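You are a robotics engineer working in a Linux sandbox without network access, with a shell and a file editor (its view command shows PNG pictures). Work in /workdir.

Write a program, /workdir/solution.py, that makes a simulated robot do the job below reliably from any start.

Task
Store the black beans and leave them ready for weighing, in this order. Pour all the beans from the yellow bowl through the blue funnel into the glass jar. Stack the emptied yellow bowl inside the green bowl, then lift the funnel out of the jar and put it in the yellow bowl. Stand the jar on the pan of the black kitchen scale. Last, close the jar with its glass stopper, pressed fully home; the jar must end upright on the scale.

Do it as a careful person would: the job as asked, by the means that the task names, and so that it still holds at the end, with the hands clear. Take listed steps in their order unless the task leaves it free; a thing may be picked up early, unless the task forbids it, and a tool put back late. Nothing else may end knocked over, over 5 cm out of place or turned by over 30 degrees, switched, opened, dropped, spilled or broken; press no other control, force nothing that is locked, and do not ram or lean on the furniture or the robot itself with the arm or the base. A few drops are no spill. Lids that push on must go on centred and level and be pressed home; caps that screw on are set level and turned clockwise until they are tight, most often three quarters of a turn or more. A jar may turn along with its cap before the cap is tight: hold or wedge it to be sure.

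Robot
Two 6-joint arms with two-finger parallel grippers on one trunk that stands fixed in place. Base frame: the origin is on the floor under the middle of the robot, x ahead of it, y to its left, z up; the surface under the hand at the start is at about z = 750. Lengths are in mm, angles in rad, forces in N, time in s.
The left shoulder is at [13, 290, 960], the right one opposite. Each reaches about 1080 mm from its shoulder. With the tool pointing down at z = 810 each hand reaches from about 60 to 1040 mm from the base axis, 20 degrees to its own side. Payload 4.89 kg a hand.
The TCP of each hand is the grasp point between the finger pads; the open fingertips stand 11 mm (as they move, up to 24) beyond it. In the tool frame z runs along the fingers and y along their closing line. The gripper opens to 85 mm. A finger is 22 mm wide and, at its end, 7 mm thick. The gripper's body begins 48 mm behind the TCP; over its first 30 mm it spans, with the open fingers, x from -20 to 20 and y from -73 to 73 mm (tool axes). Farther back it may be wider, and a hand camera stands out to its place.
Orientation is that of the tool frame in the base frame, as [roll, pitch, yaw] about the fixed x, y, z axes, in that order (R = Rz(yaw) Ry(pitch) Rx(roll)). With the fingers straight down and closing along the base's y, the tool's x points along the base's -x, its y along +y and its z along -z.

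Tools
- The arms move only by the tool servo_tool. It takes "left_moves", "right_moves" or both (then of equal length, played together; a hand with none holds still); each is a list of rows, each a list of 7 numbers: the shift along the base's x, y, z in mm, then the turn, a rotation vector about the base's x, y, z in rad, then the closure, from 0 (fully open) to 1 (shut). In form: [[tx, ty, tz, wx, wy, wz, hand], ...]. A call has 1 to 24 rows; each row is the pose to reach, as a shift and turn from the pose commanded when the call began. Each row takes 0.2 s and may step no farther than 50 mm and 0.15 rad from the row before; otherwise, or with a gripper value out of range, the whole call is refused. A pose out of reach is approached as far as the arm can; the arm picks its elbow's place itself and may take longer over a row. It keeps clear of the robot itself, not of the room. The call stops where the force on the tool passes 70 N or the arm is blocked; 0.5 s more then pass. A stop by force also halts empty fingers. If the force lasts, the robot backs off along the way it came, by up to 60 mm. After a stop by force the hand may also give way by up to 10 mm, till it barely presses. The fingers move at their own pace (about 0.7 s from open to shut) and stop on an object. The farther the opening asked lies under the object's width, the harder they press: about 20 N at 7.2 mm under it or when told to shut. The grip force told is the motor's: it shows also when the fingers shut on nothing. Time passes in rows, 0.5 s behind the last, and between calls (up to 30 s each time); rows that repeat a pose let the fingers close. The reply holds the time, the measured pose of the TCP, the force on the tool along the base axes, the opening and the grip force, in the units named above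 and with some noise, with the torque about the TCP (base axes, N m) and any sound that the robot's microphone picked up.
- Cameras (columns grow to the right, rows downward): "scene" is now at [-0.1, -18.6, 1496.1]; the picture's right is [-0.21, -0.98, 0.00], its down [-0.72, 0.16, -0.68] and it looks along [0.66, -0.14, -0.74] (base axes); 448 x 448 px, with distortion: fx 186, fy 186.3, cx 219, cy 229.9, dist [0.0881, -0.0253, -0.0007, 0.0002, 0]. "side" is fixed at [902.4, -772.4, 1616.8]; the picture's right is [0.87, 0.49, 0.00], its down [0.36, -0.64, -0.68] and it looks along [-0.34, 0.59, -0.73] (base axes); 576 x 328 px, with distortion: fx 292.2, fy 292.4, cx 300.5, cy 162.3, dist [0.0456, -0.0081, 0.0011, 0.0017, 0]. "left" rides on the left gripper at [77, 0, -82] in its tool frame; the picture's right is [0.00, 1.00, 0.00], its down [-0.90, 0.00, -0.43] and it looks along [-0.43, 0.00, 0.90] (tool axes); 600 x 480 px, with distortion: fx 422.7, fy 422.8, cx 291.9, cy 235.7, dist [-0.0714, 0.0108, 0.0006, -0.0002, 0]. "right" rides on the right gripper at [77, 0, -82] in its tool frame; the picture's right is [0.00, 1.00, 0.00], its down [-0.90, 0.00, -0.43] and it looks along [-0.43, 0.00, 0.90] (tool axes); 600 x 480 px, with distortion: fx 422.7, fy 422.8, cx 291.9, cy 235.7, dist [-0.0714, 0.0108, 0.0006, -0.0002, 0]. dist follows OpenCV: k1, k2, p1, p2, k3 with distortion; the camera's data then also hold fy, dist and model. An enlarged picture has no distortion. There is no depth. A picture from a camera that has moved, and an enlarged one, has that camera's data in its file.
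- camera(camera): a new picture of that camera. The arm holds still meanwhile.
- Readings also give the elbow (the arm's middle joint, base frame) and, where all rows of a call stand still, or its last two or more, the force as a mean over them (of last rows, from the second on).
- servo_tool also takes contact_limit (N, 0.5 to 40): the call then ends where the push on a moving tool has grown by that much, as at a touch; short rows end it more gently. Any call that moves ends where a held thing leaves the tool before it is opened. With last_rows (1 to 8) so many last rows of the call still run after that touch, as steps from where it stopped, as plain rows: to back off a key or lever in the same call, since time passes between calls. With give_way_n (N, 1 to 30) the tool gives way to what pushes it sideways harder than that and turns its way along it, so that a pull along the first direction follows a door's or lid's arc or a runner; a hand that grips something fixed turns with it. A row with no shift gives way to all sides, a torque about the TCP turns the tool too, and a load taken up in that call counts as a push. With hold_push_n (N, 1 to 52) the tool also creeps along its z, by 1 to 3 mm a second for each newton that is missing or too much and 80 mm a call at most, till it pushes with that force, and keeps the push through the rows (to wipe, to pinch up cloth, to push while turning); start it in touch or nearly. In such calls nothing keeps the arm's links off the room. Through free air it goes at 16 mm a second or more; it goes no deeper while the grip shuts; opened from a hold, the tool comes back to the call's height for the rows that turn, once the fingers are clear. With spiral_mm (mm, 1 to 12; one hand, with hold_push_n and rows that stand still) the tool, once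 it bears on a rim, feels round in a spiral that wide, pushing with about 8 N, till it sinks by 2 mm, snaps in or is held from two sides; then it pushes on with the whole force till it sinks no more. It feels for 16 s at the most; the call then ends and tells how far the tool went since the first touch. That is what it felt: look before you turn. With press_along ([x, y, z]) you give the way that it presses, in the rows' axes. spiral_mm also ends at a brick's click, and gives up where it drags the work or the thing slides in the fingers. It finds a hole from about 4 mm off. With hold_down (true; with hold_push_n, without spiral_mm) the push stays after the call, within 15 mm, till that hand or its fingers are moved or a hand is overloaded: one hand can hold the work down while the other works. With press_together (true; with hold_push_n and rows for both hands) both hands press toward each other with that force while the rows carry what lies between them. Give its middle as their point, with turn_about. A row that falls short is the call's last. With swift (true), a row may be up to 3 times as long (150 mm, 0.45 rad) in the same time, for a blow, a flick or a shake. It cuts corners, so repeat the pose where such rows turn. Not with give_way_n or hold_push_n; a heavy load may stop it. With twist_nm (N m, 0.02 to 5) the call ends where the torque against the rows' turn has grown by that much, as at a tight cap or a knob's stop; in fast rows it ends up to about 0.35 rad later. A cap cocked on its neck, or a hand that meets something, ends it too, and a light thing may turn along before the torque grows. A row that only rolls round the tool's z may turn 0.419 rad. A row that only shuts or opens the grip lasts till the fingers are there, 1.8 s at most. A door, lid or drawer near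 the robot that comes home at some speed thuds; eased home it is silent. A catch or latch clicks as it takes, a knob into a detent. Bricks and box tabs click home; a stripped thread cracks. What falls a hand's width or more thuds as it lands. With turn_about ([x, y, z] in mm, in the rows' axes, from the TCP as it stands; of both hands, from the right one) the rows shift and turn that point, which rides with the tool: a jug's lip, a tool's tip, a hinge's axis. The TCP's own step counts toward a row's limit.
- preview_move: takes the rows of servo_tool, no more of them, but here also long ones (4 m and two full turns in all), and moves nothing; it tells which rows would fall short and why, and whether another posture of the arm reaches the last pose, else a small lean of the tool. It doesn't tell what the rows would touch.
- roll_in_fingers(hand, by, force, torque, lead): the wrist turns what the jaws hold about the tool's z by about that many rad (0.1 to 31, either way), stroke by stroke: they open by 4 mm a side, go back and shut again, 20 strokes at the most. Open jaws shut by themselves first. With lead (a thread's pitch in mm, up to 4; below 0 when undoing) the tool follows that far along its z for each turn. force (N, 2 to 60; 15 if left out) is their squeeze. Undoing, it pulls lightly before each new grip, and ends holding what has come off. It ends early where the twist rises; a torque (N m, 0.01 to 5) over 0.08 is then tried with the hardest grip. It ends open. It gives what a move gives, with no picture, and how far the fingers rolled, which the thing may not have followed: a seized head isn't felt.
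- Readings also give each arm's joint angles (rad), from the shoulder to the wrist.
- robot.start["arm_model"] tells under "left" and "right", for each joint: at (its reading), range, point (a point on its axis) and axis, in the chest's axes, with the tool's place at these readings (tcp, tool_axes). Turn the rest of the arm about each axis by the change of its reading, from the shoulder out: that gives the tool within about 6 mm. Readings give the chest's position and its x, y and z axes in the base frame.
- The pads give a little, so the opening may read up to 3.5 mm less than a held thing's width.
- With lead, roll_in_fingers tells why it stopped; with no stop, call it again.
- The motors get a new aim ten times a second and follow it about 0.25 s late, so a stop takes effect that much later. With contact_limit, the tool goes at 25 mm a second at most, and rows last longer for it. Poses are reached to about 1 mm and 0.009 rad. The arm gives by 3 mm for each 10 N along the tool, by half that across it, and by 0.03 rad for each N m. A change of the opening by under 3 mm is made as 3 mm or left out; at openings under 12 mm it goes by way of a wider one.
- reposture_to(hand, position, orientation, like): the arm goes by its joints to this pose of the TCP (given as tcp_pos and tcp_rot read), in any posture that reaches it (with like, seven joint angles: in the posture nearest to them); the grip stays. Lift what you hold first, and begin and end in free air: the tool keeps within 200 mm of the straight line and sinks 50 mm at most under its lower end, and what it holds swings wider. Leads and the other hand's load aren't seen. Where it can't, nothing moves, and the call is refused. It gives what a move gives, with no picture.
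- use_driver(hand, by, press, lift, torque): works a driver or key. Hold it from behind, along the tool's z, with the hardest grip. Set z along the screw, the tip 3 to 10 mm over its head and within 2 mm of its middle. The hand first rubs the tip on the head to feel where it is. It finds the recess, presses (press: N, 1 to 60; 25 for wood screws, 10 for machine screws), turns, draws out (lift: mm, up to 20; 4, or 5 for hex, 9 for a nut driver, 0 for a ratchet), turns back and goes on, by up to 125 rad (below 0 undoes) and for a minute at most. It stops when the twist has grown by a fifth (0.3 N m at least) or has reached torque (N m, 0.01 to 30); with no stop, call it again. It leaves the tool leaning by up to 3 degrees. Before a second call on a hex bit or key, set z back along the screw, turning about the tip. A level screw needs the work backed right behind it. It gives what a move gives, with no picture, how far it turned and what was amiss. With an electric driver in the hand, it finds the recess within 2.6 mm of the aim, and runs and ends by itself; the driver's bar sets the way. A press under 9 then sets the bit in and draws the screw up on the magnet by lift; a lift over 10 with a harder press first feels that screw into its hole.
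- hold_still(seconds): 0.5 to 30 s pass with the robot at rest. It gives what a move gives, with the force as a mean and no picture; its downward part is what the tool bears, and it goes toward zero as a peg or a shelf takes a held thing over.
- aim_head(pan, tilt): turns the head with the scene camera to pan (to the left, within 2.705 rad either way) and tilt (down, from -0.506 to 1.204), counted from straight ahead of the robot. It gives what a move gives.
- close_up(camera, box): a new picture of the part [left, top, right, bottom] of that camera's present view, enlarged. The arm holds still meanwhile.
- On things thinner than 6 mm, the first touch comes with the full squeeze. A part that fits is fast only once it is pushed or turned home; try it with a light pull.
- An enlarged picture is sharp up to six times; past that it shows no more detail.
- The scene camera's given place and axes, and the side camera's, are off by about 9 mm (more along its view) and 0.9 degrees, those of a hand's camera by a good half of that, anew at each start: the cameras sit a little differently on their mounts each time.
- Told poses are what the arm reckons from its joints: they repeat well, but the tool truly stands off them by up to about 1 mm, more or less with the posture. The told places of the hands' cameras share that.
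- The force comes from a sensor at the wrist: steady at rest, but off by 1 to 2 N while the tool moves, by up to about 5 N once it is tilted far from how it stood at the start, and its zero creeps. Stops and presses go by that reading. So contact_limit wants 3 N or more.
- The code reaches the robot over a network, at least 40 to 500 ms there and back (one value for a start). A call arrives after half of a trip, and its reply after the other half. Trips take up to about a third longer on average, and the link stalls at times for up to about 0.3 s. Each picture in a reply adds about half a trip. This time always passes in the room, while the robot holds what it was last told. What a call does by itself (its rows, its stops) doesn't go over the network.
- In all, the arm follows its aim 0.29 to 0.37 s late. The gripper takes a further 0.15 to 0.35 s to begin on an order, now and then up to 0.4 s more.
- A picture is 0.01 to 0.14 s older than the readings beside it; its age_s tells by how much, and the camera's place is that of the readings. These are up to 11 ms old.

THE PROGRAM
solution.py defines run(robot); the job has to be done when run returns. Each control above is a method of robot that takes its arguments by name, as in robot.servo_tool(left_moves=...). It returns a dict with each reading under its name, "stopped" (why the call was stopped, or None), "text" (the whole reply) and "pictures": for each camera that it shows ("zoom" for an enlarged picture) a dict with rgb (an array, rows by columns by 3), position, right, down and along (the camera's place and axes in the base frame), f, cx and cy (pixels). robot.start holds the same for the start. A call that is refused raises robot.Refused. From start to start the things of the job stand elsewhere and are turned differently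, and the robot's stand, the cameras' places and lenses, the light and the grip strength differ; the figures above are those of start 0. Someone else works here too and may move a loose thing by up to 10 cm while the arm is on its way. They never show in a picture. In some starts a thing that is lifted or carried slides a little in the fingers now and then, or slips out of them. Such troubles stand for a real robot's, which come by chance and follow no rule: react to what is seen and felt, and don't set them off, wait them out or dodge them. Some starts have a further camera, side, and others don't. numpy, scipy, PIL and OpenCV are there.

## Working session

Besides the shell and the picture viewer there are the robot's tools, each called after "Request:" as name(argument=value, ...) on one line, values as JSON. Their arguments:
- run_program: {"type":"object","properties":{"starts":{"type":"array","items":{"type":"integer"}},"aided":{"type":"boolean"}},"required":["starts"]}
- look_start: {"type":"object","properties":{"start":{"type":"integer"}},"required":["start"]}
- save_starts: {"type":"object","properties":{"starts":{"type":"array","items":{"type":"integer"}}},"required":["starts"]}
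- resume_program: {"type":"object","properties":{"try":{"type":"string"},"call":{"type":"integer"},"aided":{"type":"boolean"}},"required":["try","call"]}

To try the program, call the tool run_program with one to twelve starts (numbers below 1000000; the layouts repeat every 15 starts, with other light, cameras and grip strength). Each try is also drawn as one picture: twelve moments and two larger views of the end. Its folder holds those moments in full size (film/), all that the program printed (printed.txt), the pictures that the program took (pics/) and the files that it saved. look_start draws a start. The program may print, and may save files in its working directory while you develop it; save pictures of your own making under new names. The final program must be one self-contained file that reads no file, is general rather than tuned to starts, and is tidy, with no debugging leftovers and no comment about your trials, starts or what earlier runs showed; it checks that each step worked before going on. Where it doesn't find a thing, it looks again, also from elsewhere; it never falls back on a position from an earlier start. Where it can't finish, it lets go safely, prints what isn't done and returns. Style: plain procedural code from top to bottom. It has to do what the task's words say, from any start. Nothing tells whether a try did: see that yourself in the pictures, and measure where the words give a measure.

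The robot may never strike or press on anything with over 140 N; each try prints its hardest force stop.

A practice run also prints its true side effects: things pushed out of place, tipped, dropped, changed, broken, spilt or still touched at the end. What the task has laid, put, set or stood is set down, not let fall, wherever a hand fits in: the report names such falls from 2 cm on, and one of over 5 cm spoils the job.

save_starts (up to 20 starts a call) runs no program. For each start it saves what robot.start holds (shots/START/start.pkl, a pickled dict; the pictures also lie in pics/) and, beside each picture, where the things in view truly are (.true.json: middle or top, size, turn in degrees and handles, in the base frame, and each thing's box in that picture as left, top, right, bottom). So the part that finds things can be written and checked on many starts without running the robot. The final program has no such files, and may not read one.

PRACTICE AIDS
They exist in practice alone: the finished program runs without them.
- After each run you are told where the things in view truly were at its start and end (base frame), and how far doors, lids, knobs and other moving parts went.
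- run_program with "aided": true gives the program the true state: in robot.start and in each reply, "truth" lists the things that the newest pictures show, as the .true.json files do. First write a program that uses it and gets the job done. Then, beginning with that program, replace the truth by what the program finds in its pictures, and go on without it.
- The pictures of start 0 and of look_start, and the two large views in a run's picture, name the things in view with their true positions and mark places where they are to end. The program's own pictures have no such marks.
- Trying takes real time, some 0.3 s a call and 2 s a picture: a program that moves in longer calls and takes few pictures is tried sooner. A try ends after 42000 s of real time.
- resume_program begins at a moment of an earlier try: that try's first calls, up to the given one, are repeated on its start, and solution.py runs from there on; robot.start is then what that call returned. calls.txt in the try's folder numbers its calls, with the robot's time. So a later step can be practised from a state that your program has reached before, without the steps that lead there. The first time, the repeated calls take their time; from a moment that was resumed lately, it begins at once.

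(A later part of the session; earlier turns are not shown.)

```bash
cd /workdir && cat src/f_steps.py
```

```text
# ---------------------------------------------------------------- room for the hand

def room(points, radii, skip):
    """The least gap between some balls and the things on the table, apart from those to skip."""
    gaps = [30.0]
    for name, radius, top in (("blue", 66, 0), ("jar", JAR_RADIUS, 0), ("green", BOWL_RADIUS, 0),
                              ("yellow", BOWL_RADIUS, 0), ("stopper", STOPPER_RADIUS, 5)):
        if name in places and name not in skip:
            outside = np.linalg.norm(points[:, :2] - places[name][:2], axis=1) - radius
            above = points[:, 2] - places[name][2] - top
            gap = np.hypot(np.maximum(outside, 0), np.maximum(above, 0)) + np.minimum(np.maximum(outside, above), 0)
            gaps.append(np.min(gap - radii))
    return min(gaps)


def best_grip(hand, candidates, back, skip):
    """Of (cost, position, axes) grips, the reachable one with the most room for the least cost."""
    rated = []
    for cost, position, axes in candidates:
        way = [position - axes[:, 2] * back * part + UP * lift for part, lift in ((0, 0), (0.5, 0), (1, 0), (1, 60))]
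        balls, radii = HAND_BALLS[:, :3] @ axes.T, HAND_BALLS[:, 3]
        gap = min(room(point + balls, radii, skip) for point in way)
        if np.min(position[2] + balls[:, 2] - radii) > TABLE + 4:
            rated.append((cost - gap, gap, position, axes))
    for _, gap, position, axes in sorted(rated, key=lambda entry: entry[0]):
        if gap > 2 and can_reach(hand, (position - axes[:, 2] * back + 60 * UP, axes), (position, axes)):
            return position, axes
    raise GiveUp("the hand has no room for its grip")


def withdraw(hand, distance):
    shift(hand, -tool_pose(hand)[1][:, 2] * distance, step=12)


def grip(hand):
    """Shut the fingers, noting where the thing was taken. Returns their opening."""
    state["taken"][hand] = tool_pose(hand)
    return set_opening(hand, 0)


def put_back(hand):
    """Set what a hand holds down where it was taken."""
    position, axes = state["taken"][hand]
    move(hand, at_height(tool_pose(hand)[0], TRAVEL), step=15)
    move(hand, at_height(position, TRAVEL), axes, step=25)
    move(hand, position + 25 * UP, step=15, contact_limit=8)
    move(hand, position - 5 * UP, step=3, contact_limit=4)
    set_opening(hand, reading(hand, "grip_width") + 16)
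    withdraw(hand, 60)


def rim_seen(colour, centre, axis):
    """Where the right camera shows a rim that is expected at centre; None if it has gone from there."""
    view = look("right")
    normals = tangent_planes(view, colour, colour_patches(view, colour))
    seen, _, share = fit_body([(view, normals)], OUTLINE[colour], centre, axis)
    return seen if share > 0.15 and apart(seen, centre) < 15 else None


def pinch_rim(colour, centre, axis, position, axes, width):
    """Close in on a rim, watching that it stays put, and pinch it. Returns the hold, or None."""
    travel("right", position - axes[:, 2] * 60, axes)
    set_opening("right", width)
    seen = rim_seen(colour, centre, axis)
    if seen is None:
        return None
    if move("right", position + seen - centre, axes, contact_limit=4) and rim_seen(colour, seen, axis) is not None:
        if 1.5 < grip("right") < 12:
            return axes.T @ (centre - position), axes.T @ axis
    set_opening("right", width)
    withdraw("right", 50)
    return None


def carry(hand, hold, centre, axis, axes, step=25.0, turn_step=0.12, **options):
    return move(hand, *pose_for(hold, centre, axis, axes), step, turn_step, hold[0], **options)


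def held_centre(hand, hold):
    position, axes = tool_pose(hand)
    return position + axes @ hold[0]


def pinches():
    return holds("right", 1.5, 12)


# ---------------------------------------------------------------- the yellow bowl

def bowl_grips(centre, liked_yaw):
    return [(3 * abs(wrap(yaw - liked_yaw)), centre + about_z(yaw) @ BOWL_GRIP_PLACE, about_z(yaw) @ BOWL_GRIP_AXES)
            for yaw in np.arange(24) * 15 * DEG]


def bowl_hold(hold, left_view):
    """The right hand's hold on the bowl as both hands' cameras see it now; None if the bowl is lost."""
    if not pinches():
        return None
    return see_held("right", "yellow", hold, [left_view, look("right")]) or hold


def take_bowl():
    """Pinch the yellow bowl's rim and lift the bowl above everything else. Returns the hold."""
    for _ in range(6):
        centre = locate("right", "yellow")
        grips = bowl_grips(centre, bearing("right", centre) + 70 * DEG)
        position, axes = best_grip("right", grips, 60, ["yellow"])
        hold = pinch_rim("yellow", centre, UP, position, axes, 30)
        if hold is None:
            continue
        away = unit(at_height(centre - places["blue"], 0)) * (apart(centre, places["blue"]) < 150)
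        if shift("right", 8 * away + 8 * UP, step=5) and shift("right", 12 * away + 12 * UP, step=8) and pinches():
            if carry("right", hold, at_height(held_centre("right", hold), BOWL_TRAVEL), UP, axes, 20) and pinches():
                return hold
        if pinches():
            raise GiveUp("the yellow bowl could not be lifted")
    raise GiveUp("the yellow bowl could not be gripped")


def pour_target(direction, tilt, back=0.0):
    """Centre, axis and tool axes for the bowl, tilted with its lip in the funnel's mouth."""
    frame = about_z(direction) @ about_y(tilt)
    height = np.interp(tilt / DEG, [0, 15, 30, 45, 55, 68, 80, 90, 112], [73, 58, 40, 23, 13, 3.5, -2.5, -6, -7])
    lip = places["blue"] - (LIP_SETBACK + back) * heading(direction) + (height + 1 + back) * UP
    return lip - frame[:, 0] * BOWL_RADIUS, frame[:, 2], frame @ BOWL_GRIP_AXES


def pour_direction(hold):
    for offset in (104, 98, 110, 92):
        direction = bearing("right", places["blue"]) + offset * DEG
        tilts = np.array([0, 30, 60, 90, 114]) * DEG
        if can_reach("right", *(pose_for(hold, *pour_target(direction, tilt)) for tilt in tilts)):
            return direction
    raise GiveUp("the funnel is out of reach for pouring")


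def funnel_stays(view):
    normals = tangent_planes(view, "blue", colour_patches(view, "blue"))
    return confirmed(view, normals, FUNNEL_OUTLINE, places["blue"], slack=2.0) > 0.27


def beans_seen(view, centre):
    """Whether dark spots show inside the yellow bowl; the finger on its rim is not counted."""
    spots = 0
    for contour in colour_patches(view, "yellow")[:1]:
        inside = cv2.drawContours(np.zeros(view["image"].shape[:2], np.uint8), [contour], -1, 1, cv2.FILLED)
        dark = cv2.GaussianBlur(view["image"][..., 0], (0, 0), 0.8) < 0.33
        spots = np.sum(dark & (cv2.erode(inside, np.ones((7, 7), np.uint8)) > 0))
    return spots * (np.linalg.norm(centre - view["position"]) / view["lens"][0, 0]) ** 2 > 10


def tilt_bowl(hold, direction):
    """Tilt the bowl over the funnel and back. Returns the hold and whether the bowl is empty.

    The bowl is rocked about its own axis meanwhile, so that the beans trickle and do not come in heaps.
    """
    for index, tilt in enumerate(POUR_TILTS):
        centre, axis, axes = pour_target(direction, tilt)
        rock = 0 if index < 2 else 6 * DEG * (-1) ** index
        carry("right", hold, centre, axis, turn(axis * rock) @ axes, 15, 0.075 if rock else 0.04)
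        if index < 2 or index % 3 == 1:
            view = look("left")
            hold = bowl_hold(hold, view)
            if hold is None:
                return None, False
            if tilt < 65 * DEG and not funnel_stays(view):
                break
    for back in np.array([80, 50]) * DEG:
        carry("right", hold, *pour_target(direction, min(back, tilt), 8), 20, 0.1)
    empty = tilt == POUR_TILTS[-1] and not beans_seen(look("left"), held_centre("right", hold))
    for back in np.array([25, 0]) * DEG:
        carry("right", hold, *pour_target(direction, back, 8), 25, 0.1)
    return hold if pinches() else None, empty


def pour_beans():
    """Pour the beans through the funnel. Returns the hold on the emptied bowl, if it is still held."""
    hold = None
    for _ in range(6):
        if hold is None:
            park("left")
            locate("right", "blue")
            hold = take_bowl()
        direction = pour_direction(hold)
        carry("right", hold, *pour_target(direction, 0))
        watch("left", places["blue"], direction + np.array([135, 147, 160]) * DEG)
        view = look("left")
        hold = bowl_hold(hold, view)
        if hold is None:
            continue
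        if not funnel_stays(view):
            carry("right", hold, *pour_target(direction, 0, 110))
            locate("left", "blue")
            park("left")
            continue
        hold, empty = tilt_bowl(hold, direction)
        if empty:
            park("left")
            return hold
    raise GiveUp("the bowl could not be emptied")


def lower_into_green(hold):
    """Carry the yellow bowl over the green one, lower it until the finger nears the rim, and let go."""
    for _ in range(5):
        green = places["green"]
        carry("right", hold, at_height(held_centre("right", hold), BOWL_TRAVEL), UP, tool_pose("right")[1])
        _, axes = best_grip("right", bowl_grips(green + 20 * UP, bearing("right", green) + 70 * DEG), 60,
                            ["yellow", "green"])
        carry("right", hold, at_height(green, BOWL_TRAVEL), UP, axes)
        watch("left", green + 40 * UP, bearing("left", green) + np.array([-25, -10, 5]) * DEG)
        for rise in (90, 55):
            view = look("left")
            hold, seen = bowl_hold(hold, view), find(view, "green")
            if hold is None:
                return
            if seen is None or apart(seen, green) > 8:
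                break
            carry("right", hold, seen + rise * UP, UP, axes, 15)
        else:
            places["green"] = seen
            lean = axes @ BOWL_GRIP_AXES.T @ about_x(5 * DEG)[:, 2]
            carry("right", hold, seen + 20 * UP, lean, axes, 8, contact_limit=4)
            set_opening("right", 16)
            withdraw("right", 60)
            return
        if seen is None:
            carry("right", hold, at_height(green, BOWL_TRAVEL), UP, axes)
            carry("right", hold, at_height(green, BOWL_TRAVEL) - 200 * heading(bearing("right", green)), UP, axes)
            seen = locate("left", "green")
        places["green"] = seen
        park("left")
    raise GiveUp("the green bowl could not be reached")


def nested():
    """Whether the yellow bowl is seen sitting in the green one."""
    park("left")
    set_opening("right", OPEN)
    found = find_coloured(sight("right", places["green"], 290, 68 * DEG), "yellow", TABLE + BOWL_HEIGHT, free=True)
    if not found:
        return False
    places["yellow"] = found[0]
    rise = found[0][2] - TABLE - BOWL_HEIGHT
    return apart(found[0], places["green"]) < 15 and 4 < rise < NESTED_RISE + 9 and found[1][2] > np.cos(15 * DEG)


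def stack_bowls(hold):
    for _ in range(4):
        lower_into_green(hold or take_bowl())
        if nested():
            heights["yellow"] = places["yellow"][2]
            return
        hold = None
    raise GiveUp("the yellow bowl does not sit in the green one")


# ---------------------------------------------------------------- the funnel

def funnel_pose(undisturbed):
    """The middle of the funnel's rim, its axis and the direction of its tabs: in the jar, or where it has fallen."""
    if undisturbed:
        centre = locate("right", "blue")
        places["jar"] = at_height(centre, TABLE + JAR_HEIGHT)
        return centre, UP, funnel_tabs(state["view"], centre, UP)
    for _ in range(3):
        middle = locate("right", "fallen")
        views = [state["view"], sight("right", middle, 330, 62 * DEG, 90 * DEG)]
        pose = fit_funnel(views, middle)
        if pose:
            frontal = max(views, key=lambda view: pose[1] @ unit(view["position"] - pose[0]))
            return *pose, funnel_tabs(frontal, *pose)
    raise GiveUp("the way the funnel lies could not be made out")


def take_funnel(centre, axis, tabs):
    """Pinch the funnel's rim between its tabs and lift it clear of the jar. Returns the hold, or None."""
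    places["blue"] = places["fallen"] = centre
    grips = []
    for side in np.r_[45:136:15, -135:-44:15] * DEG:
        outward = turn(axis * side) @ tabs
        frame = np.array([outward, np.cross(axis, outward), axis]).T
        for lean, flip in itertools.product((0, 25, -25, 45, -45), (90, -90)):
            axes = frame @ about_y(6 * DEG) @ about_x(lean * DEG) @ about_z(flip * DEG) @ FINGERS_DOWN
            cost = 20 * abs(np.cos(side)) + 3 * (outward @ heading(bearing("right", centre))) + 90 * (1 + axes[2, 2])
            grips.append((cost, centre + frame @ [FUNNEL_RADIUS - 1, 0, 5 - abs(lean) / 9], axes))
    skip = ["blue", "jar"] if centre[2] > TABLE + JAR_HEIGHT else ["blue"]
    hold = pinch_rim("blue", centre, axis, *best_grip("right", grips, 60, skip), 26)
    if hold:
        shift("right", (FUNNEL_TOP + 62 - centre[2]) * UP, step=10)
    return hold if pinches() else None


def lower_into_yellow(hold):
    """Carry the funnel over the stacked bowls, lower it until it touches, and let go."""
    for _ in range(5):
        bowl, here = places["yellow"], held_centre("right", hold)
        carry("right", hold, at_height(here, FUNNEL_TOP + 62), UP, tool_pose("right")[1])
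        grips = [(8 * abs(yaw), *pose_for(hold, bowl + 25 * UP, UP, about_z(yaw) @ tool_pose("right")[1]))
                 for yaw in np.arange(-5, 7) * 30 * DEG]
        _, axes = best_grip("right", grips, 40, ["yellow", "green", "blue"])
        for centre in (at_height(bowl, FUNNEL_TOP + 62), bowl + (FUNNEL_HEIGHT + 25) * UP):
            if not pinches():
                return
            carry("right", hold, centre, UP, axes)
            places["fallen"] = held_centre("right", hold)
        found = find_coloured(look("right"), "yellow", bowl[2], least=0.25)
        if found and apart(found[0], bowl) < 12:
            places["yellow"], floor = found[0], found[0] - (BOWL_HEIGHT - 5) * UP
            carry("right", hold, floor + (FUNNEL_HEIGHT + 30) * UP, UP, axes, 12)
            carry("right", hold, floor + (FUNNEL_HEIGHT - 8) * UP, UP, axes, 3, contact_limit=3)
            set_opening("right", 22)
            withdraw("right", 60)
            return
        if found:
            places["yellow"] = found[0]
        else:
            carry("right", hold, at_height(bowl, FUNNEL_TOP + 62), UP, axes)
            carry("right", hold, at_height(bowl, FUNNEL_TOP + 62) - 200 * heading(bearing("right", bowl)), UP, axes)
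            locate("left", "yellow")
            park("left")
    raise GiveUp("the yellow bowl could not be reached")


def funnel_in_bowl():
    """Whether the funnel is seen inside the yellow bowl's rim."""
    set_opening("right", OPEN)
    view = sight("right", places["yellow"], 330)
    found = find_coloured(view, "yellow", heights["yellow"], least=0.25)
    bowl = found[0] if found else places["yellow"]
    for patch in colour_patches(view, "blue")[:1]:
        if cv2.contourArea(patch) > 1500 and apart(on_plane(view, patch, heights["yellow"]).mean(0), bowl) < 45:
            places["yellow"] = places["green"] = bowl
            places["blue"] = bowl + 25 * UP
            return True
    return False


def move_funnel():
    for attempt in range(6):
        hold = take_funnel(*funnel_pose(attempt == 0))
        if hold:
            lower_into_yellow(hold)
        if funnel_in_bowl():
            return
    raise GiveUp("the funnel is not in the yellow bowl")


# ---------------------------------------------------------------- the jar

def grip_glass(hand, name, depth, radius):
    """Come down on a glass thing, watching that it stays put, and grip it across its top."""
    top = locate(hand, name)
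    grips = [(4 * abs(wrap(yaw)), top - depth * UP, about_z(yaw) @ FINGERS_DOWN) for yaw in np.arange(12) * 30 * DEG]
    position, axes = best_grip(hand, grips, 60, [name])
    travel(hand, top + 48 * UP, axes)
    seen = find(look(hand), name)
    if seen is None or apart(seen, top) > 6:
        return False
    if move(hand, seen - depth * UP, axes, contact_limit=4) and abs(grip(hand) - 2 * radius) < 4:
        return True
    set_opening(hand, OPEN)
    withdraw(hand, 50)
    return False


def grip_crosswise(hand, radius):
    """Grip a standing round thing again a quarter turn on, which slides it into the very middle of the hand."""
    position, axes = tool_pose(hand)
    set_opening(hand, 2 * radius + 12)
    for yaw in np.array([90, -90]) * DEG:
        if can_reach(hand, (position, about_z(yaw / 2) @ axes), (position, about_z(yaw) @ axes)):
            move(hand, position, about_z(yaw) @ axes)
            break
    return abs(grip(hand) - 2 * radius) < 4


def holds_jar():
    return holds("right", 2 * LIP_RADIUS - 8, 2 * LIP_RADIUS + 3)


def lower_onto_scale():
    """Carry the jar over the pan and lower it until it touches. False if it does not end there."""
    start, touch, sure = tool_pose("right")[0], JAR_HEIGHT - JAR_GRIP, False
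    for _ in range(4):
        pan = places["scale"]
        way = np.linspace(at_height(start, SCALE_TOP + 20), at_height(pan, SCALE_TOP + 20), 30)
        level = (SCALE_TOP + 22 if room(way, JAR_RADIUS, ["jar"]) > 12 else TABLE + 115) + touch
        for position, step in ((at_height(start, level), 8), (at_height(pan, level), 20), (pan + (touch + 22) * UP, 10)):
            move("right", position, step=step)
            if not holds_jar():
                return False
        watch("left", pan, bearing("left", pan) + np.array([-45, -30, -15]) * DEG)
        seen = find_scale(look("left"), least=0.25)
        park("left")
        if sure or (seen is not None and apart(seen, pan) < 10):
            move("right", pan + (touch - 10) * UP, step=3, contact_limit=4)
            return holds_jar() and -6 < tool_pose("right")[0][2] - SCALE_TOP - touch < 12
        move("right", at_height(pan, level), step=10)
        move("right", at_height(start, level), step=20)
        sure = apart(locate("left", "scale"), pan) < 10
        park("left")
    raise GiveUp("the scale could not be reached")


def move_jar():
    """Stand the jar on the pan; its place there is then known from the hand that centred it."""
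    for _ in range(5):
        park("left")
        locate("right", "scale")
        if not grip_glass("right", "jar", JAR_GRIP, LIP_RADIUS):
            continue
        standing = lower_onto_scale()
        places["jar"] = at_height(tool_pose("right")[0], SCALE_TOP + JAR_HEIGHT)
        if standing:
            set_opening("right", OPEN)
            move("right", places["jar"] - JAR_GRIP * UP, contact_limit=4)
            standing = grip_crosswise("right", LIP_RADIUS)
        elif holds_jar():
            put_back("right")
        set_opening("right", OPEN)
        withdraw("right", 50)
        if standing:
            park("right")
            return
    raise GiveUp("the jar does not stand on the scale")


# ---------------------------------------------------------------- the stopper

def holds_stopper():
    return holds("left", 2 * KNOB_RADIUS - 6, 2 * KNOB_RADIUS + 4)


def press(force, rows=10, **options):
    servo("left", np.zeros((rows, 6)), hold_push_n=force, **options)


def snapped():
    return any("snap" in sound for sound in state["heard"])


def load():
    """The weight that the left hand bears."""
    return -state["robot"].hold_still(seconds=1.0)["left_wrist_force"][2]


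def seat_stopper():
    """Lower the held stopper into the jar's mouth and press it home. False if it is not fast then."""
    on_lip = places["jar"] + (STOPPER_HEIGHT - STOPPER_GRIP) * UP + OFFSET
    home = on_lip - PLUG_DEPTH * UP
    if not move("left", on_lip + 30 * UP, step=25) or not move("left", on_lip + 9 * UP, step=7):
        return False
    state["heard"].clear()
    own_weight = load()
    move("left", home - 3 * UP, step=2, contact_limit=6)
    if holds_stopper() and tool_pose("left")[0][2] > home[2] + 8:
        press(10, spiral_mm=5)
    for force in (15, 30, 50):
        if holds_stopper() and not snapped() and abs(tool_pose("left")[0][2] - home[2]) < 8:
            press(force)
    if not holds_stopper():
        return False
    press(2, 8)
    if snapped():
        return True

    # No snap was heard: a light pull tells whether the jar comes along.
    shift("left", 5 * UP, step=1)
    fast = load() > own_weight + 2.2
    if fast:
        shift("left", -5 * UP, step=1)
    return fast


def close_jar():
    sure = False
    for _ in range(6):
        if not grip_glass("left", "stopper", STOPPER_GRIP, KNOB_RADIUS) or not grip_crosswise("left", KNOB_RADIUS):
            continue
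        lip, (position, axes) = places["jar"], tool_pose("left")
        move("left", at_height(position, lip[2] + 75), step=12)
        if holds_stopper():
            move("left", lip + 145 * UP - 46 * axes[:, 0], step=25)
        if not holds_stopper():
            continue
        seen = find(look("left"), "jar")
        if (sure or (seen is not None and apart(seen, lip) < 6)) and seat_stopper():
            set_opening("left", OPEN)
            withdraw("left", 50)
            return
        if holds_stopper():
            put_back("left")
            move_jar()
            sure = True
    raise GiveUp("the stopper is not pressed home")


# ---------------------------------------------------------------- the job

def run(robot):
    state.update(robot=robot, reply=robot.start, closure={"left": 0.0, "right": 0.0}, taken={}, heard=[],
                 mount={"left": np.zeros(6), "right": np.zeros(6)})
    places.clear()
    heights.update(yellow=TABLE + BOWL_HEIGHT, green=TABLE + BOWL_HEIGHT, blue=FUNNEL_TOP)
    to_do = ["pour the beans", "stack the bowls", "put the funnel in the bowl", "stand the jar on the scale",
             "close the jar"]
    try:
        survey()
        hold = pour_beans()
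        to_do.pop(0)
        stack_bowls(hold)
        for step in (move_funnel, move_jar, close_jar):
            to_do.pop(0)
            step()
    except (GiveUp, robot.Refused) as trouble:
        print(f"Not done: {', '.join(to_do)} ({trouble}).")
    for hand in ("left", "right"):
        if state["closure"][hand] == 1 and holds(hand, 1.5, OPEN):
            put_back(hand)
        park(hand)
```

```bash
cd /workdir && cat src/c_vision.py src/d_things.py src/d2_glass.py
```

```text
# ---------------------------------------------------------------- pictures

def as_view(picture, mount=np.zeros(6)):
    """A picture scaled so that the table is white, with its camera's place corrected by the mount."""
    pixels = picture["rgb"][::4, ::4].reshape(-1, 3).astype(float) + 1
    grey = pixels[pixels.max(1) < 1.55 * pixels.min(1)]
    white = np.median(grey[grey.mean(1) > 0.7 * np.percentile(grey.mean(1), 85)], axis=0)
    axes = np.array([picture["right"], picture["down"], picture["along"]], float).T
    lens = [[picture["f"], 0, picture["cx"]], [0, picture.get("fy", picture["f"]), picture["cy"]], [0, 0, 1]]
    return {"image": (picture["rgb"] / white).astype(np.float32), "lens": np.array(lens, float),
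            "dist": np.array(picture.get("dist", np.zeros(5)), float),
            "position": picture["position"] + axes @ mount[:3], "axes": axes @ turn(mount[3:])}


def look(hand):
    return as_view(state["robot"].camera(camera=hand)["pictures"][hand], state["mount"][hand])


def project(view, points):
    """Pixels of points; those far outside the field of view get a pixel outside the picture."""
    local = (np.asarray(points, float) - view["position"]) @ view["axes"]
    depth = np.maximum(local[..., 2], 1e-3)
    x, y = local[..., 0] / depth, local[..., 1] / depth
    k1, k2, p1, p2, _ = view["dist"]
    r2 = np.minimum(x * x + y * y, 3.0)
    gain = 1 + k1 * r2 + k2 * r2 * r2
    x, y = x * gain + 2 * p1 * x * y + p2 * (r2 + 2 * x * x), y * gain + p1 * (r2 + 2 * y * y) + 2 * p2 * x * y
    lens = view["lens"]
    return np.clip(np.stack([lens[0, 0] * x + lens[0, 2], lens[1, 1] * y + lens[1, 2]], -1), -1e4, 1e4)


def rays(view, pixels):
    flat = cv2.undistortPoints(np.array(pixels, float).reshape(-1, 1, 2), view["lens"], view["dist"])[:, 0]
    return unit(np.c_[flat, np.ones(len(flat))] @ view["axes"].T)


def on_plane(view, pixels, z):
    directions = rays(view, pixels)
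    return view["position"] + directions * ((z - view["position"][2]) / np.minimum(directions[:, 2:], -0.02))


def sample(image, pixels):
    pixels = pixels.astype(np.float32)
    return cv2.remap(image, pixels[..., 0], pixels[..., 1], cv2.INTER_LINEAR, borderMode=cv2.BORDER_REPLICATE)


def in_picture(view, pixels, border=0):
    size = view["image"].shape[1::-1]
    return ((pixels >= border) & (pixels <= np.array(size) - 1 - border)).all(-1)


def plan_view(view, centre, half, pitch):
    """The picture as seen from above on the level plane through centre (rows along x, columns along y)."""
    steps = np.arange(-half, half + pitch / 2, pitch)
    grid = centre + np.stack(np.meshgrid(steps, steps, [0.0], indexing="ij"), -1)[:, :, 0]
    pixels = project(view, grid)
    return sample(view["image"], pixels), grid, in_picture(view, pixels, 2)


# ---------------------------------------------------------------- coloured things

def colour_strength(image, colour):
    red, green, blue = np.moveaxis(image, -1, 0)
    if colour == "yellow":
        return (red + green) / 2 - blue
    return green - (red + blue) / 2 if colour == "green" else (green + blue) / 2 - red


def colour_mask(image, colour):
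    red, green, blue = np.moveaxis(cv2.GaussianBlur(image, (0, 0), 1.0) + 0.02, -1, 0)
    if colour == "yellow":
        mask = (blue < 0.62 * green) & (red > 1.05 * green) & (red > 0.3)
    elif colour == "green":
        mask = (red < 0.76 * green) & (blue < 0.76 * green) & (green > 0.22)
    else:
        mask = (red < 0.85 * green) & (red < 0.8 * blue) & (blue > 0.9 * green) & (blue > red + 0.06)
    return cv2.morphologyEx(mask.astype(np.uint8), cv2.MORPH_OPEN, np.ones((3, 3), np.uint8))


def colour_patches(view, colour):
    """The outer contours of the patches of a colour, largest first."""
    contours = cv2.findContours(colour_mask(view["image"], colour), cv2.RETR_EXTERNAL, cv2.CHAIN_APPROX_NONE)[0]
    return sorted((c[:, 0] for c in contours if len(c) >= 40), key=cv2.contourArea, reverse=True)[:6]


def tangent_planes(view, colour, contours):
    """Outward normals of the planes through the camera that touch the patches' outlines."""
    strength = cv2.GaussianBlur(colour_strength(view["image"], colour), (0, 0), 0.7)
    steps = np.linspace(-3.5, 3.5, 15)
    normals = [np.zeros((0, 3))]
    for contour in contours:
        points = contour.astype(float)
        for span in (4, 6):
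            along = unit(np.roll(points, -span, 0) - np.roll(points, span, 0))
            outward = np.c_[-along[:, 1], along[:, 0]]
            across = sample(strength, points[:, None] + steps[:, None] * outward[:, None])
            inner, outer = across[:, :2].mean(1), across[:, -2:].mean(1)
            filled = np.clip((across - outer[:, None]) / np.maximum(inner - outer, 0.03)[:, None], 0, 1)
            points = points + outward * (7 * filled.mean(1) - 3.5)[:, None]
        behind = sample(view["image"], (points + 4 * outward)[:, None])[:, 0]
        straight = np.sum(np.roll(along, 4, 0) * np.roll(along, -4, 0), 1) > 0.85
        good = straight & (inner - outer > 0.05) & (behind.max(1) > 0.42) & in_picture(view, points, 6)
        good &= np.arange(len(points)) % (1 + len(points) // 300) == 0
        if good.any():
            normals.append(unit(np.cross(rays(view, points[good]), rays(view, points[good] + along[good]))))
    return np.vstack(normals)


def overhang(normals, camera, outline, centre, axis):
    """How far a round body reaches past each tangent plane."""
    rise = normals @ axis
    reach = np.sqrt(np.maximum(1 - rise ** 2, 0))[:, None] * outline[:, 0] + rise[:, None] * outline[:, 1]
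    return reach.max(1) + normals @ (centre - camera)


def confirmed(view, normals, outline, centre, axis=UP, slack=0.6):
    """The share of all directions in which a picture's tangent planes touch a round body."""
    tolerance = slack + np.linalg.norm(centre - view["position"]) / view["lens"][0, 0]
    local = normals[np.abs(overhang(normals, view["position"], outline, centre, axis)) < tolerance] @ view["axes"]
    return np.mean(np.histogram(np.arctan2(local[:, 1], local[:, 0]), 24, (-np.pi, np.pi))[0] >= 2)


def fit_body(sights, outline, centre, axis=UP, free=False):
    """Fit a round body to (view, tangent planes) pairs: along the table only, or free in height and tilt.

    Returns its centre, its axis and the share of its outline that the best picture confirms.
    """
    frame = turn_onto(UP, axis)
    spread = np.array([30, 30, 30, 0.3, 0.3]) if free else np.array([100, 100])

    def body(values):
        values = np.r_[values * spread, 0, 0, 0]
        return centre + values[:3], frame @ unit(np.array([values[3], values[4], 1.0]))

    def errors(values):
        return np.concatenate([overhang(n, view["position"], outline, *body(values)) for view, n in sights] + [values])

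    fits = []
    for scales in ((8.0, 2.5, 0.7), (0.7,)):
        values = np.zeros(len(spread))
        for scale in scales:
            values = least_squares(errors, values, loss="cauchy", f_scale=scale, max_nfev=25).x
        fits.append(values)
    centre, axis = body(min(fits, key=lambda values: np.minimum(np.abs(errors(values)), 1.5).sum()))
    return centre, axis, max(confirmed(view, normals, outline, centre, axis) for view, normals in sights)


def find_coloured(view, colour, z, free=False, least=0.45):
    """The best match in a picture for a bowl or the funnel with its rim at height z: (centre, axis, planes)."""
    outline, best = OUTLINE[colour], None
    for contour in colour_patches(view, colour):
        footprint = on_plane(view, cv2.convexHull(contour)[:, 0], z)[:, :2].astype(np.float32)
        moments = cv2.moments(footprint)
        if not 0.25 < moments["m00"] / (np.pi * outline[0, 0] ** 2) < 3:
            continue
        guess = np.array([moments["m10"] / moments["m00"], moments["m01"] / moments["m00"], z])
        normals = tangent_planes(view, colour, [contour])
        if len(normals) < 20 or not on_table(guess):
            continue
        centre, axis, share = fit_body([(view, normals)], outline, guess, free=free)
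        if share >= least:
            best, least = (centre, axis, normals), share
    return best


def on_table(point):
    return (np.abs(point[0] - 650) < 430) & (np.abs(point[1]) < 720)


def see_held(hand, colour, hold, views):
    """Measure a held thing anew: its centre and axis in the tool frame, or None if it is not seen there."""
    position, axes = tool_pose(hand)
    centre, axis = position + axes @ hold[0], axes @ hold[1]
    sights = []
    for view in views:
        normals = tangent_planes(view, colour, colour_patches(view, colour))
        sights.append((view, normals[np.abs(overhang(normals, view["position"], OUTLINE[colour], centre, axis)) < 45]))
    centre, axis, share = fit_body(sights, OUTLINE[colour], centre, axis, free=True)
    return (axes.T @ (centre - position), axes.T @ axis) if share > 0.2 else None


def fit_mount(sights):
    """The correction of a hand camera's mount that makes (view, colour, centre, planes) sightings agree.

    Returns it with the share of edge points that agree, taken over the worst sighting of the yellow bowl.
    """
    colours = sorted({colour for _, colour, _, _ in sights})
    guesses = {c: np.median([centre for _, colour, centre, _ in sights if colour == c], axis=0) for c in colours}
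    spread = np.array([6, 6, 11, 0.012, 0.012, 0.012])

    def errors(values):
        mount, parts = values[:6] * spread, []
        for view, colour, _, normals in sights:
            own = values[6 + 3 * colours.index(colour):][:3]
            centre = guesses[colour] + [10 * own[0], 10 * own[1], 0]
            camera = view["position"] + view["axes"] @ mount[:3]
            turned = normals @ view["axes"] @ turn(mount[3:]).T @ view["axes"].T
            pixel = np.linalg.norm(centre - camera) / view["lens"][0, 0]
            parts.append(overhang(turned, camera, OUTLINE[colour], centre, UP) / pixel + own[2])
        return parts

    values = np.zeros(6 + 3 * len(colours))
    for scale in (8.0, 2.0, 0.7):
        values = least_squares(lambda v: np.concatenate(errors(v) + [v]), values, loss="cauchy", f_scale=scale).x
    shares = [np.mean(np.abs(part) < 2) for part, entry in zip(errors(values), sights) if entry[1] == "yellow"]
    return values[:6] * spread, min(shares, default=0.0)


# ---------------------------------------------------------------- the scale

def find_scale(view, least=0.45):
    """The middle of the scale's pan in a picture, or None: a dark slab with a pale display at one end."""
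    middle, angles = np.array([650.0, 0.0, SCALE_TOP]), np.arange(0, 360, 6) * DEG
    for half, pitch in ((720, 6.0), (160, 2.0)):
        plan, grid, seen = plan_view(view, middle, half, pitch)
        dark = np.clip((0.58 - plan.max(2)) / 0.16, 0, 1) * seen
        pale = (1 - dark) * seen
        steps = np.arange(-(160 // pitch), 160 // pitch + 1) * pitch
        x, y = np.meshgrid(steps, steps, indexing="ij")
        matches = []
        for angle in angles:
            along, across = x * np.cos(angle) + y * np.sin(angle), y * np.cos(angle) - x * np.sin(angle)
            outside = np.maximum(np.abs(along) - SCALE_SIZE[0] / 2, np.abs(across) - SCALE_SIZE[1] / 2)
            display = (np.abs(along - 86) < 12) & (np.abs(across) < 30)
            score = on_table(np.moveaxis(grid, -1, 0))
            for image, part in ((dark, outside < -25), (dark, (outside > -10) & (outside < 0)), (pale, display),
                                (pale, (outside > 0) & (outside < 16))):
                score = score * cv2.filter2D(image, -1, part / part.sum(), borderType=cv2.BORDER_CONSTANT)
            matches.append((score.max(), angle, grid.reshape(-1, 3)[score.argmax()]))
        score, angle, middle = max(matches, key=lambda match: match[0])
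        angles = angle + np.arange(-4, 5) * DEG
    return middle - PAN_OFFSET * heading(angle) if score > least else None


# ---------------------------------------------------------------- the funnel

def find_fallen(view):
    """The middle of a blue patch of the funnel's size that lies on the table, or None."""
    for contour in colour_patches(view, "blue"):
        footprint = on_plane(view, contour, TABLE + 35)
        if 2000 < cv2.contourArea(footprint[:, :2].astype(np.float32)) < 30000 and on_table(footprint.mean(0)):
            return footprint.mean(0)
    return None


def fit_funnel(views, middle):
    """The middle of the rim and the axis of the funnel in whatever way it lies there; None if no way fits."""
    sights = [(view, tangent_planes(view, "blue", colour_patches(view, "blue")[:1])) for view in views]
    guesses = [(at_height(middle, FUNNEL_TOP), UP), (middle + 25 * UP, UP), (middle - 25 * UP, about_y(3.1) @ UP)]
    for azimuth in np.arange(8) * 45 * DEG:
        axis = about_z(azimuth) @ about_y(65 * DEG) @ UP
        guesses.append((middle + 25 * axis, axis))

    def touching(fit):
        return sum(np.sum(np.abs(overhang(n, view["position"], FUNNEL_WITH_SPOUT, *fit[:2])) < 1.5) for view, n in sights)

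    centre, axis, share = max((fit_body(sights, FUNNEL_WITH_SPOUT, *guess, free=True) for guess in guesses), key=touching)
    return (centre, axis) if share > 0.25 else None


def funnel_tabs(view, centre, axis):
    """The direction along which the funnel's two tabs stand out."""
    angles = np.arange(72) * 5 * DEG
    spokes = np.c_[np.cos(angles), np.sin(angles), 0 * angles] @ turn_onto(UP, axis).T
    pixels = project(view, centre + np.arange(47.0, 58.0)[:, None, None] * spokes)
    covered = sample(colour_mask(view["image"], "blue").astype(np.float32), pixels).mean(0)
    covered[spokes @ unit(view["position"] - centre) > 0.3] *= 0.3
    return turn_onto(UP, axis) @ heading(np.angle(np.sum(covered * np.exp(2j * angles))) / 2)


# ---------------------------------------------------------------- glass things

def edge_field(view):
    """The directions of a picture's edges as doubled angles; faint and strong edges count nearly alike."""
    grey = np.log(cv2.GaussianBlur(view["image"].mean(2), (0, 0), 1.0) + 0.15)
    gx, gy = cv2.Sobel(grey, cv2.CV_32F, 1, 0, scale=0.125), cv2.Sobel(grey, cv2.CV_32F, 0, 1, scale=0.125)
    power = gx * gx + gy * gy
    power += (0.004 + 2.5 * np.sqrt(np.median(power))) ** 2
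    return cv2.GaussianBlur(np.dstack([gy * gy - gx * gx, -2 * gx * gy]) / power[..., None], (0, 0), 1.0)


def ring_scores(view, field, rings, centres, count=72):
    """For each centre, how well the picture's edges follow level rings (radius, height, weight) around it."""
    spokes = np.array([heading(angle) for angle in np.arange(count) * 2 * np.pi / count])
    total = 0
    for radius, height, weight in rings:
        pixels = project(view, centres[:, None] + radius * spokes + height * UP)
        x, y = np.moveaxis(unit(np.roll(pixels, -1, 1) - np.roll(pixels, 1, 1)), -1, 0)
        seen = sample(field, pixels) * in_picture(view, pixels, 2)[..., None]
        total = total + weight * np.mean(seen[..., 0] * (x * x - y * y) + seen[..., 1] * 2 * x * y, 1)
    return total


def fit_rings(view, field, rings, centre):
    """The best place for the rings on the level plane near centre, and its score."""
    for pitch in (1.5, 0.4):
        steps = np.arange(-4, 5) * pitch
        centres = centre + np.stack(np.meshgrid(steps, steps, [0.0]), -1).reshape(-1, 3)
        scores = ring_scores(view, field, rings, centres)
        centre = centres[scores.argmax()]
    return centre, scores.max()


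def looks_like_glass(view, name, top):
    """Colourless, and dark with beans at the bottom (the jar) or pale all through (the stopper)."""
    depth = JAR_HEIGHT - 12 if name == "jar" else 20
    patch = plan_view(view, top - depth * UP, 24, 2)[0].reshape(-1, 3)
    dark = np.mean(patch.max(1) < 0.5)
    return np.percentile(np.ptp(patch, axis=1), 75) < 0.1 and (dark > 0.5 if name == "jar" else dark < 0.5)


def support(points):
    """The height of what lies under some points: the scale or the table."""
    pan = places.get("scale", np.full(3, np.inf))
    return np.where(np.linalg.norm(points[:, :2] - pan[:2], axis=1) < 85, SCALE_TOP, TABLE)


def find_glass(view, name):
    """The middle of the top of the standing jar or stopper in a picture, or None."""
    field, rings = edge_field(view), GLASS_RINGS[name]
    pixels = np.mgrid[0:field.shape[1]:4, 0:field.shape[0]:4].reshape(2, -1).T
    centres = np.zeros((0, 3))
    for floor in (TABLE, SCALE_TOP):
        tops = on_plane(view, pixels, floor + (JAR_HEIGHT if name == "jar" else STOPPER_HEIGHT))
        centres = np.vstack([centres, tops[support(tops) == floor]])
    centres = centres[on_table(centres.T) & (unit(view["position"] - centres)[:, 2] > 0.58)][:32000]
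    if len(centres) == 0:
        return None
    scores = ring_scores(view, cv2.GaussianBlur(field, (0, 0), 1.5), rings, centres, 24)
    best, least = None, 0.25
    for _ in range(8):
        guess = centres[scores.argmax()]
        scores[np.linalg.norm(centres - guess, axis=1) < 9] = -1
        centre, score = fit_rings(view, field, rings, guess)
        if score > least and looks_like_glass(view, name, centre):
            best, least = centre, score
    return best
```

```bash
cd /workdir && cat src/e_search.py src/dev.py; cat ex2.py; cat mkex.py; cat ed.py
```

```text
# ---------------------------------------------------------------- looking for things

def find(view, name):
    """Where a thing is in a picture, or None. Bowls and funnel are given by their rim, the jar by its lip."""
    if name == "scale":
        return find_scale(view)
    if name == "fallen":
        return find_fallen(view)
    if name in ("jar", "stopper"):
        return find_glass(view, name)
    for free, least in ((False, 0.45), (True, 0.6), (False, 0.35)):
        found = find_coloured(view, name, heights[name], free, least)
        if found and found[1][2] > np.cos(20 * DEG) and abs(found[0][2] - heights[name]) < 50:
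            return found[0]
    return None


def head_views():
    """Enlarged pictures of the table from the head's camera."""
    scene = as_view(state["robot"].start["pictures"]["scene"])
    for y in (-250, 150):
        corners = [(x, y + side, z) for x in (290, 1000) for side in (-380, 380) for z in (TABLE, FUNNEL_TOP)]
        pixels = np.clip(project(scene, corners), 0, np.array(scene["image"].shape[1::-1]) - 1)
        box = [int(v) for v in (*pixels.min(0), *pixels.max(0))]
        yield as_view(state["robot"].close_up(camera="scene", box=box)["pictures"]["zoom"])


def aim_camera(hand, target, distance, dip, azimuths):
    """Point the hand's camera at a target along the first azimuth that the arm can reach. False if there is none."""
    for azimuth in azimuths:
        position, axes = viewpoint(target, distance, azimuth, dip)
        if position[2] > TABLE + 150 and can_reach(hand, (position, axes)):
            return travel(hand, position, axes)
    return False


def sight(hand, target, distance, dip=86 * DEG, swing=0.0):
    """A picture of a place from above; from farther or more aslant where the arm cannot get there.

    The camera looks from the side that it is on, or from so much farther round as swing tells.
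    """
    facing = -tool_pose(hand)[1][:, 0]
    azimuths = np.arctan2(facing[1], facing[0]) + swing + np.array([0, 45, -45, 90, -90, 135, -135, 180]) * DEG
    for farther, lower in ((0, 0), (30, 15), (60, 28), (160, 40)):
        if aim_camera(hand, target, distance + farther, dip - lower * DEG, azimuths):
            break
    return look(hand)


def watch(hand, target, azimuths):
    """Set a hand's camera where it sees, from the side, what the other hand does at a target."""
    for distance, dip in ((330, 48), (420, 45), (520, 40)):
        if aim_camera(hand, target, distance, dip * DEG, azimuths):
            return
    raise GiveUp(f"the {hand} camera cannot get a view of the work")


def hints(hand, name):
    """Places to look for a thing: where it was, where the head sees it, where a sweep of the hand sees it."""
    if name in places:
        yield places[name]
        yield find(sight(hand, places[name], 450), name)
    park(hand)
    for view in head_views():
        yield find(view, name)
    side = 1 if hand == "left" else -1
    for x, y in ((650, 250), (650, -50), (450, -50), (450, 250), (800, 150), (800, 450), (500, 500)):
        yield find(sight(hand, np.array([x, side * y, TABLE]), 480, 70 * DEG), name)


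def locate(hand, name):
    """Measure where a thing is from close by, searching for it if need be."""
    set_opening(hand, OPEN)
    swing = 0.0
    for guess in hints(hand, name):
        for _ in range(0 if guess is None else 3):
            state["view"] = sight(hand, guess, LOOK_FROM[name][0], LOOK_FROM[name][1] * DEG, swing)
            found = find(state["view"], name)
            swing = 70 * DEG if found is None else 0.0
            if found is None:
                break
            if apart(found, guess) < 20:
                places[name] = found
                return found
            guess = found
    raise GiveUp(f"the {NAMES[name]} was not found")


def calibrate(hand):
    """Correct the mount of a hand's camera from several pictures of the bowls and the funnel."""
    for _ in range(3):
        state["mount"][hand] = np.zeros(6)
        locate(hand, "yellow")
        views = [state["view"]]
        for name, distance, side, dip in (("yellow", 430, 0, 62), ("yellow", 350, 0, 42), ("yellow", 280, 90, 80),
                                          ("blue", 220, 90, 62), ("blue", 220, -90, 62), ("yellow", 280, -90, 80)):
            target = places.get(name, places["yellow"] + 80 * UP)
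            azimuths = bearing(hand, target) + np.array([side, side * 0.7, side * 0.4, 20]) * DEG
            if aim_camera(hand, target, distance, dip * DEG, azimuths):
                views.append(look(hand))
        sights = []
        for view in views:
            for colour, z in (("yellow", TABLE + BOWL_HEIGHT), ("green", TABLE + BOWL_HEIGHT), ("blue", FUNNEL_TOP)):
                found = find_coloured(view, colour, z, free=True, least=0.4)
                if found:
                    sights.append((view, colour, at_height(found[0], z), found[2]))
        if len(sights) >= 4:
            state["mount"][hand], agreement = fit_mount(sights)
            if agreement > 0.4:
                return
    raise GiveUp(f"the {hand} camera's pictures do not agree")


def survey():
    """Get a first idea of where things are, and of how the hands' cameras sit."""
    park("left")
    park("right")
    for view in head_views():
        for name in ("yellow", "green", "blue", "scale", "stopper"):
            found = find(view, name)
            if found is not None:
                places[name] = found
    calibrate("left")
    park("left")
    calibrate("right")
    locate("right", "green")




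# ================= practice only =================
import pickle as _pk, time as _time, sys as _sys
_T={'n':0,'truth':{}, 'first':{},'rel':{}}
_K={'yellow':'yellow bowl','green':'green bowl','blue':'glass jar','fallen':'funnel','jar':'glass jar','stopper':'glass stopper','scale':'kitchen scale pan'}
def _note(r):
    for t in r.get('truth') or []:
        n=t['name']
        if n=='bowl': continue
        _T['truth'][n]=t
        c=np.array(t.get('centre',t.get('top')),float)
        if n not in list(_K.values())+['funnel']: continue
        held=None
        for h in ('left','right'):
            p,R=tool_pose(h)
            if state['closure'][h]>0.99 and holds(h,1.5,84) and np.linalg.norm(c-p)<100 and n in ({'left':['glass stopper'],'right':['glass jar'] if holds(h,60,84) else ['yellow bowl'] if 'funnel' not in _stack() else ['funnel']}[h]): held=R.T@(c-p)
        if held is not None:
            if n not in _T['rel'] or np.linalg.norm(held-_T['rel'][n])>2.2: _log('INHAND v%d'%(_T['n']+1),n,held,'tilt',t.get('tilt')); _T['rel'][n]=held
            _T['first'].pop(n,None); continue
        if n not in _T['first'] and _T['rel'].pop(n,None) is not None: _log('PUT v%d'%(_T['n']+1),n,c,'tilt',t.get('tilt'))
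        if n in _T['first'] and np.linalg.norm(c-_T['first'][n])>3: _log('MOVED v%d'%(_T['n']+1),n,_T['first'][n],'->',c,'tilt',t.get('tilt'),_stack())
        _T['first'][n]=c
    _T['bowls']=[t for t in r.get('truth') or [] if t['name']=='bowl']
def _log(*a):
    s=' '.join(map(str,['%.0f'%state['reply']['time'],*[np.round(x,1).tolist() if isinstance(x,np.ndarray) else round(x,2) if isinstance(x,float) else x for x in a]]))
    open('log.txt','a').write(s+'\n')
    if any(k in s for k in ('MOVED','PUT BACK','SHORT','NOT STAY','not seen','left the tool','thud')) or _T.get('all'): print(s[:150])
def _stack():
    f=_sys._getframe(1); o=[]
    while f and f.f_code.co_name!='run': o.append(f.f_code.co_name+('' if 'name' not in f.f_locals else ':'+str(f.f_locals['name']))); f=f.f_back
    return '<'.join(x for x in o if not x.startswith(('_','<','look','move<','servo')))
def _save(r,p,hand,mount):
    _note(r); _T['n']+=1
    _pk.dump(dict(pic={k:v for k,v in p.items() if k!='rgb'},png=cv2.imencode('.png',p['rgb'])[1],mount=mount,truth=r.get('truth'),known=dict(_T['truth']),reply={k:v for k,v in state['reply'].items() if k not in('pictures','arm_model','text','truth')},tag=_stack(),hand=hand,places=dict(places),heights=dict(heights)),open('v%03d.pkl'%_T['n'],'wb'))
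def look(hand):
    r=state['robot'].camera(camera=hand); p=r['pictures'][hand]; _save(r,p,hand,state['mount'][hand])
    return as_view(p,state['mount'][hand])
def _true(name):
    t=_T['truth'].get(_K[name]); return None if t is None else np.array(t.get('centre',t.get('top')))
def _wrap(n,after):
    f=globals().get(n)
    if f is None: return
    def _g(*a,**k):
        r=f(*a,**k); after(r,*a,**k); return r
    globals()[n]=_g
_wrap('locate',lambda r,h,n:_log('locate v%d'%_T['n'],h,n,r,'err',None if _true(n) is None else (r-_true(n))[:2]))
_wrap('fit_mount',lambda r,s:_log('mount',r[0]*[1,1,1,1000,1000,1000],'agree',float(r[1]),len(s)))
def _held(r,hand,colour,hold,views):
    if r is None: return _log('held not seen v%d'%_T['n'],colour)
    p,R=tool_pose(hand); c,a=p+R@r[0],R@r[1]; e=None; bad=False
    if colour=='yellow' and _T.get('bowls'):
        t=min(_T['bowls'],key=lambda t:np.linalg.norm(t['centre']-c)); e=(c-29*a-t['centre']).round(1).tolist(),t['tilt']; bad=np.linalg.norm(e[0])>2
    if bad or np.linalg.norm(r[0]-hold[0])>1.5 or angle_between(r[1],hold[1])>1.5*DEG: _log('held v%d'%_T['n'],colour,r[0],r[1]*57.3,'tilt %.1f'%(np.arccos(a[2])/DEG),'err',e,'w',state['reply'][hand+'_grip_width'])
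_wrap('see_held',_held)
def _srv(r,hand,rows,**o):
    h=[l for l in r['text'].split('\n') if 'heard' in l]
    st=(r['stopped'] or '').replace('the force on the tool changed by as much as was asked','TOUCH').split('; the commanded')[0]
    if r['stopped'] or h or 'hold_push_n' in o: _log('servo',st[:150],o.get('hold_push_n',''),h,r[hand+'_tcp_pos'],r[hand+'_wrist_force'],'w',r[hand+'_grip_width'],_stack())
_wrap('servo',_srv)
_wrap('move',lambda r,h,p,*a,**k: None if r or state['reply']['stopped'] else _log('SHORT',h,np.array(p),tool_pose(h)[0],_stack()))
_wrap('set_opening',lambda r,h,w: _log('grip',h,r) if w==0 else None)
for _n in ('nested','beans_seen','funnel_in_bowl'):
    _wrap(_n,lambda r,*a,_n=_n,**k:_log(_n,'v%d'%_T['n'],'->',r))
_wrap('load',lambda r:_log('load',float(r)))
_wrap('put_back',lambda r,h:_log('PUT BACK',h,_stack()))
_wrap('grip_crosswise',lambda r,h,_:_log('crosswise',h,r,tool_pose(h)[0]))
_wrap('funnel_pose',lambda r,u:_log('funnel_pose v%d'%_T['n'],r[0]-36*r[1],r[1]*57.3,r[2]*57.3,_T['truth']['funnel']['centre'],_T['truth']['funnel']['tilt']))
_wrap('funnel_stays',lambda r,*a: None if r else _log('FUNNEL NOT STAYING'))
_stack_bowls=stack_bowls
def stack_bowls(hold):
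    _stack_bowls(hold); sight('right',places['blue'],480,80*DEG); _log('spill view v%d'%_T['n'])
_run=run
def run(robot):
    t=_time.time(); state['reply']=robot.start; state['closure']={'left':0,'right':0};state['heard']=[]; _note(robot.start); _run(robot); print('real',round(_time.time()-t),'pics',_T['n'])
def run(robot):
    _setup(robot)
    rng=np.random.default_rng(SEED)
    pose=None
    p,R=tool_pose('right'); move('right',at_height(p,FUNNEL_TOP+67))
    for k in range(4):
        spot=np.array([rng.uniform(600,720),rng.uniform(-220,-140),FUNNEL_TOP+67.])
        move('right',spot); set_opening('right',26); state['robot'].hold_still(seconds=3); places['fallen']=spot
        for _ in range(3):
            pose=funnel_pose(False); t=_T['truth']['funnel']; print(k,'fell',t['centre'],t['tilt'],'est',(pose[0]-36*pose[1]).round(),round(np.arccos(pose[1][2])/DEG))
            hold=take_funnel(*pose); print('  hold',hold is not None,'elev',round(np.arcsin(-tool_pose('right')[1][2,2])/DEG))
            if hold: break
        if k<3: carry('right',hold,held_centre('right',hold),UP,tool_pose('right')[1])
    lower_into_yellow(hold); print(funnel_in_bowl()); park('right')
SEED=1
# builds an experiment solution.py that goes on from the picture vN of a try
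import sys,pickle,glob,numpy as np
run,start,n,body=int(sys.argv[1]),int(sys.argv[2]),int(sys.argv[3]),sys.argv[4]
dirn=f'runs/{run:03d}_start{start}'
d=pickle.load(open(f'{dirn}/v{n:03d}.pkl','rb')); st=pickle.load(open(f'shots/{start%15}/start.pkl' if start>54 else f'shots/{start}/start.pkl','rb'))
mounts={}
for k in range(1,n+1):
    e=pickle.load(open(f'{dirn}/v{k:03d}.pkl','rb')); mounts[e['hand']]=e['mount'].tolist()
cams=[l.split() for l in open(dirn+'/calls.txt') if l.split()[-1]=='camera']
print('resume call',cams[n-1])
keep={k:st[k] for k in ('arm_model','chest position','chest axes')}
r=d['reply']; cl={h:(1.0 if r[h+'_gripper_force']>3 else float(np.clip(1-r[h+'_grip_width']/85,0,1))) for h in('left','right')}
pre=f'''
class _R:
    def __init__(s,r): s.r=r; s.start=dict(r.start); s.start.update({keep!r}); s.start['pictures']=r.camera(camera='scene')['pictures']
    def __getattr__(s,n): return getattr(s.r,n)
def _setup(robot):
    state.update(robot=_R(robot),reply={ {k:v for k,v in r.items()}!r},closure={cl!r},heard=[],taken={{}},mount={{k:np.array(v) for k,v in {mounts!r}.items()}})
    places.update({{k:np.array(v) for k,v in { {k:v.tolist() for k,v in d['places'].items()}!r}.items()}}); heights.update({ {k:float(v) for k,v in d['heights'].items()}!r})
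'''
open('solution.py','w').write(open('core.py').read()+open('src/dev.py').read()+pre+open(body).read())
def sub(p,*pairs):
    p='/workdir/src/'+p; s=open(p).read()
    for a,b in zip(pairs[::2],pairs[1::2]):
        assert a in s,a
        s=s.replace(a,b)
    open(p,'w').write(s)
def between(p,a,b,new):
    p='/workdir/src/'+p; s=open(p).read(); i=s.index(a); j=s.index(b,i) if b else len(s)
    open(p,'w').write(s[:i]+new+s[j:])
```

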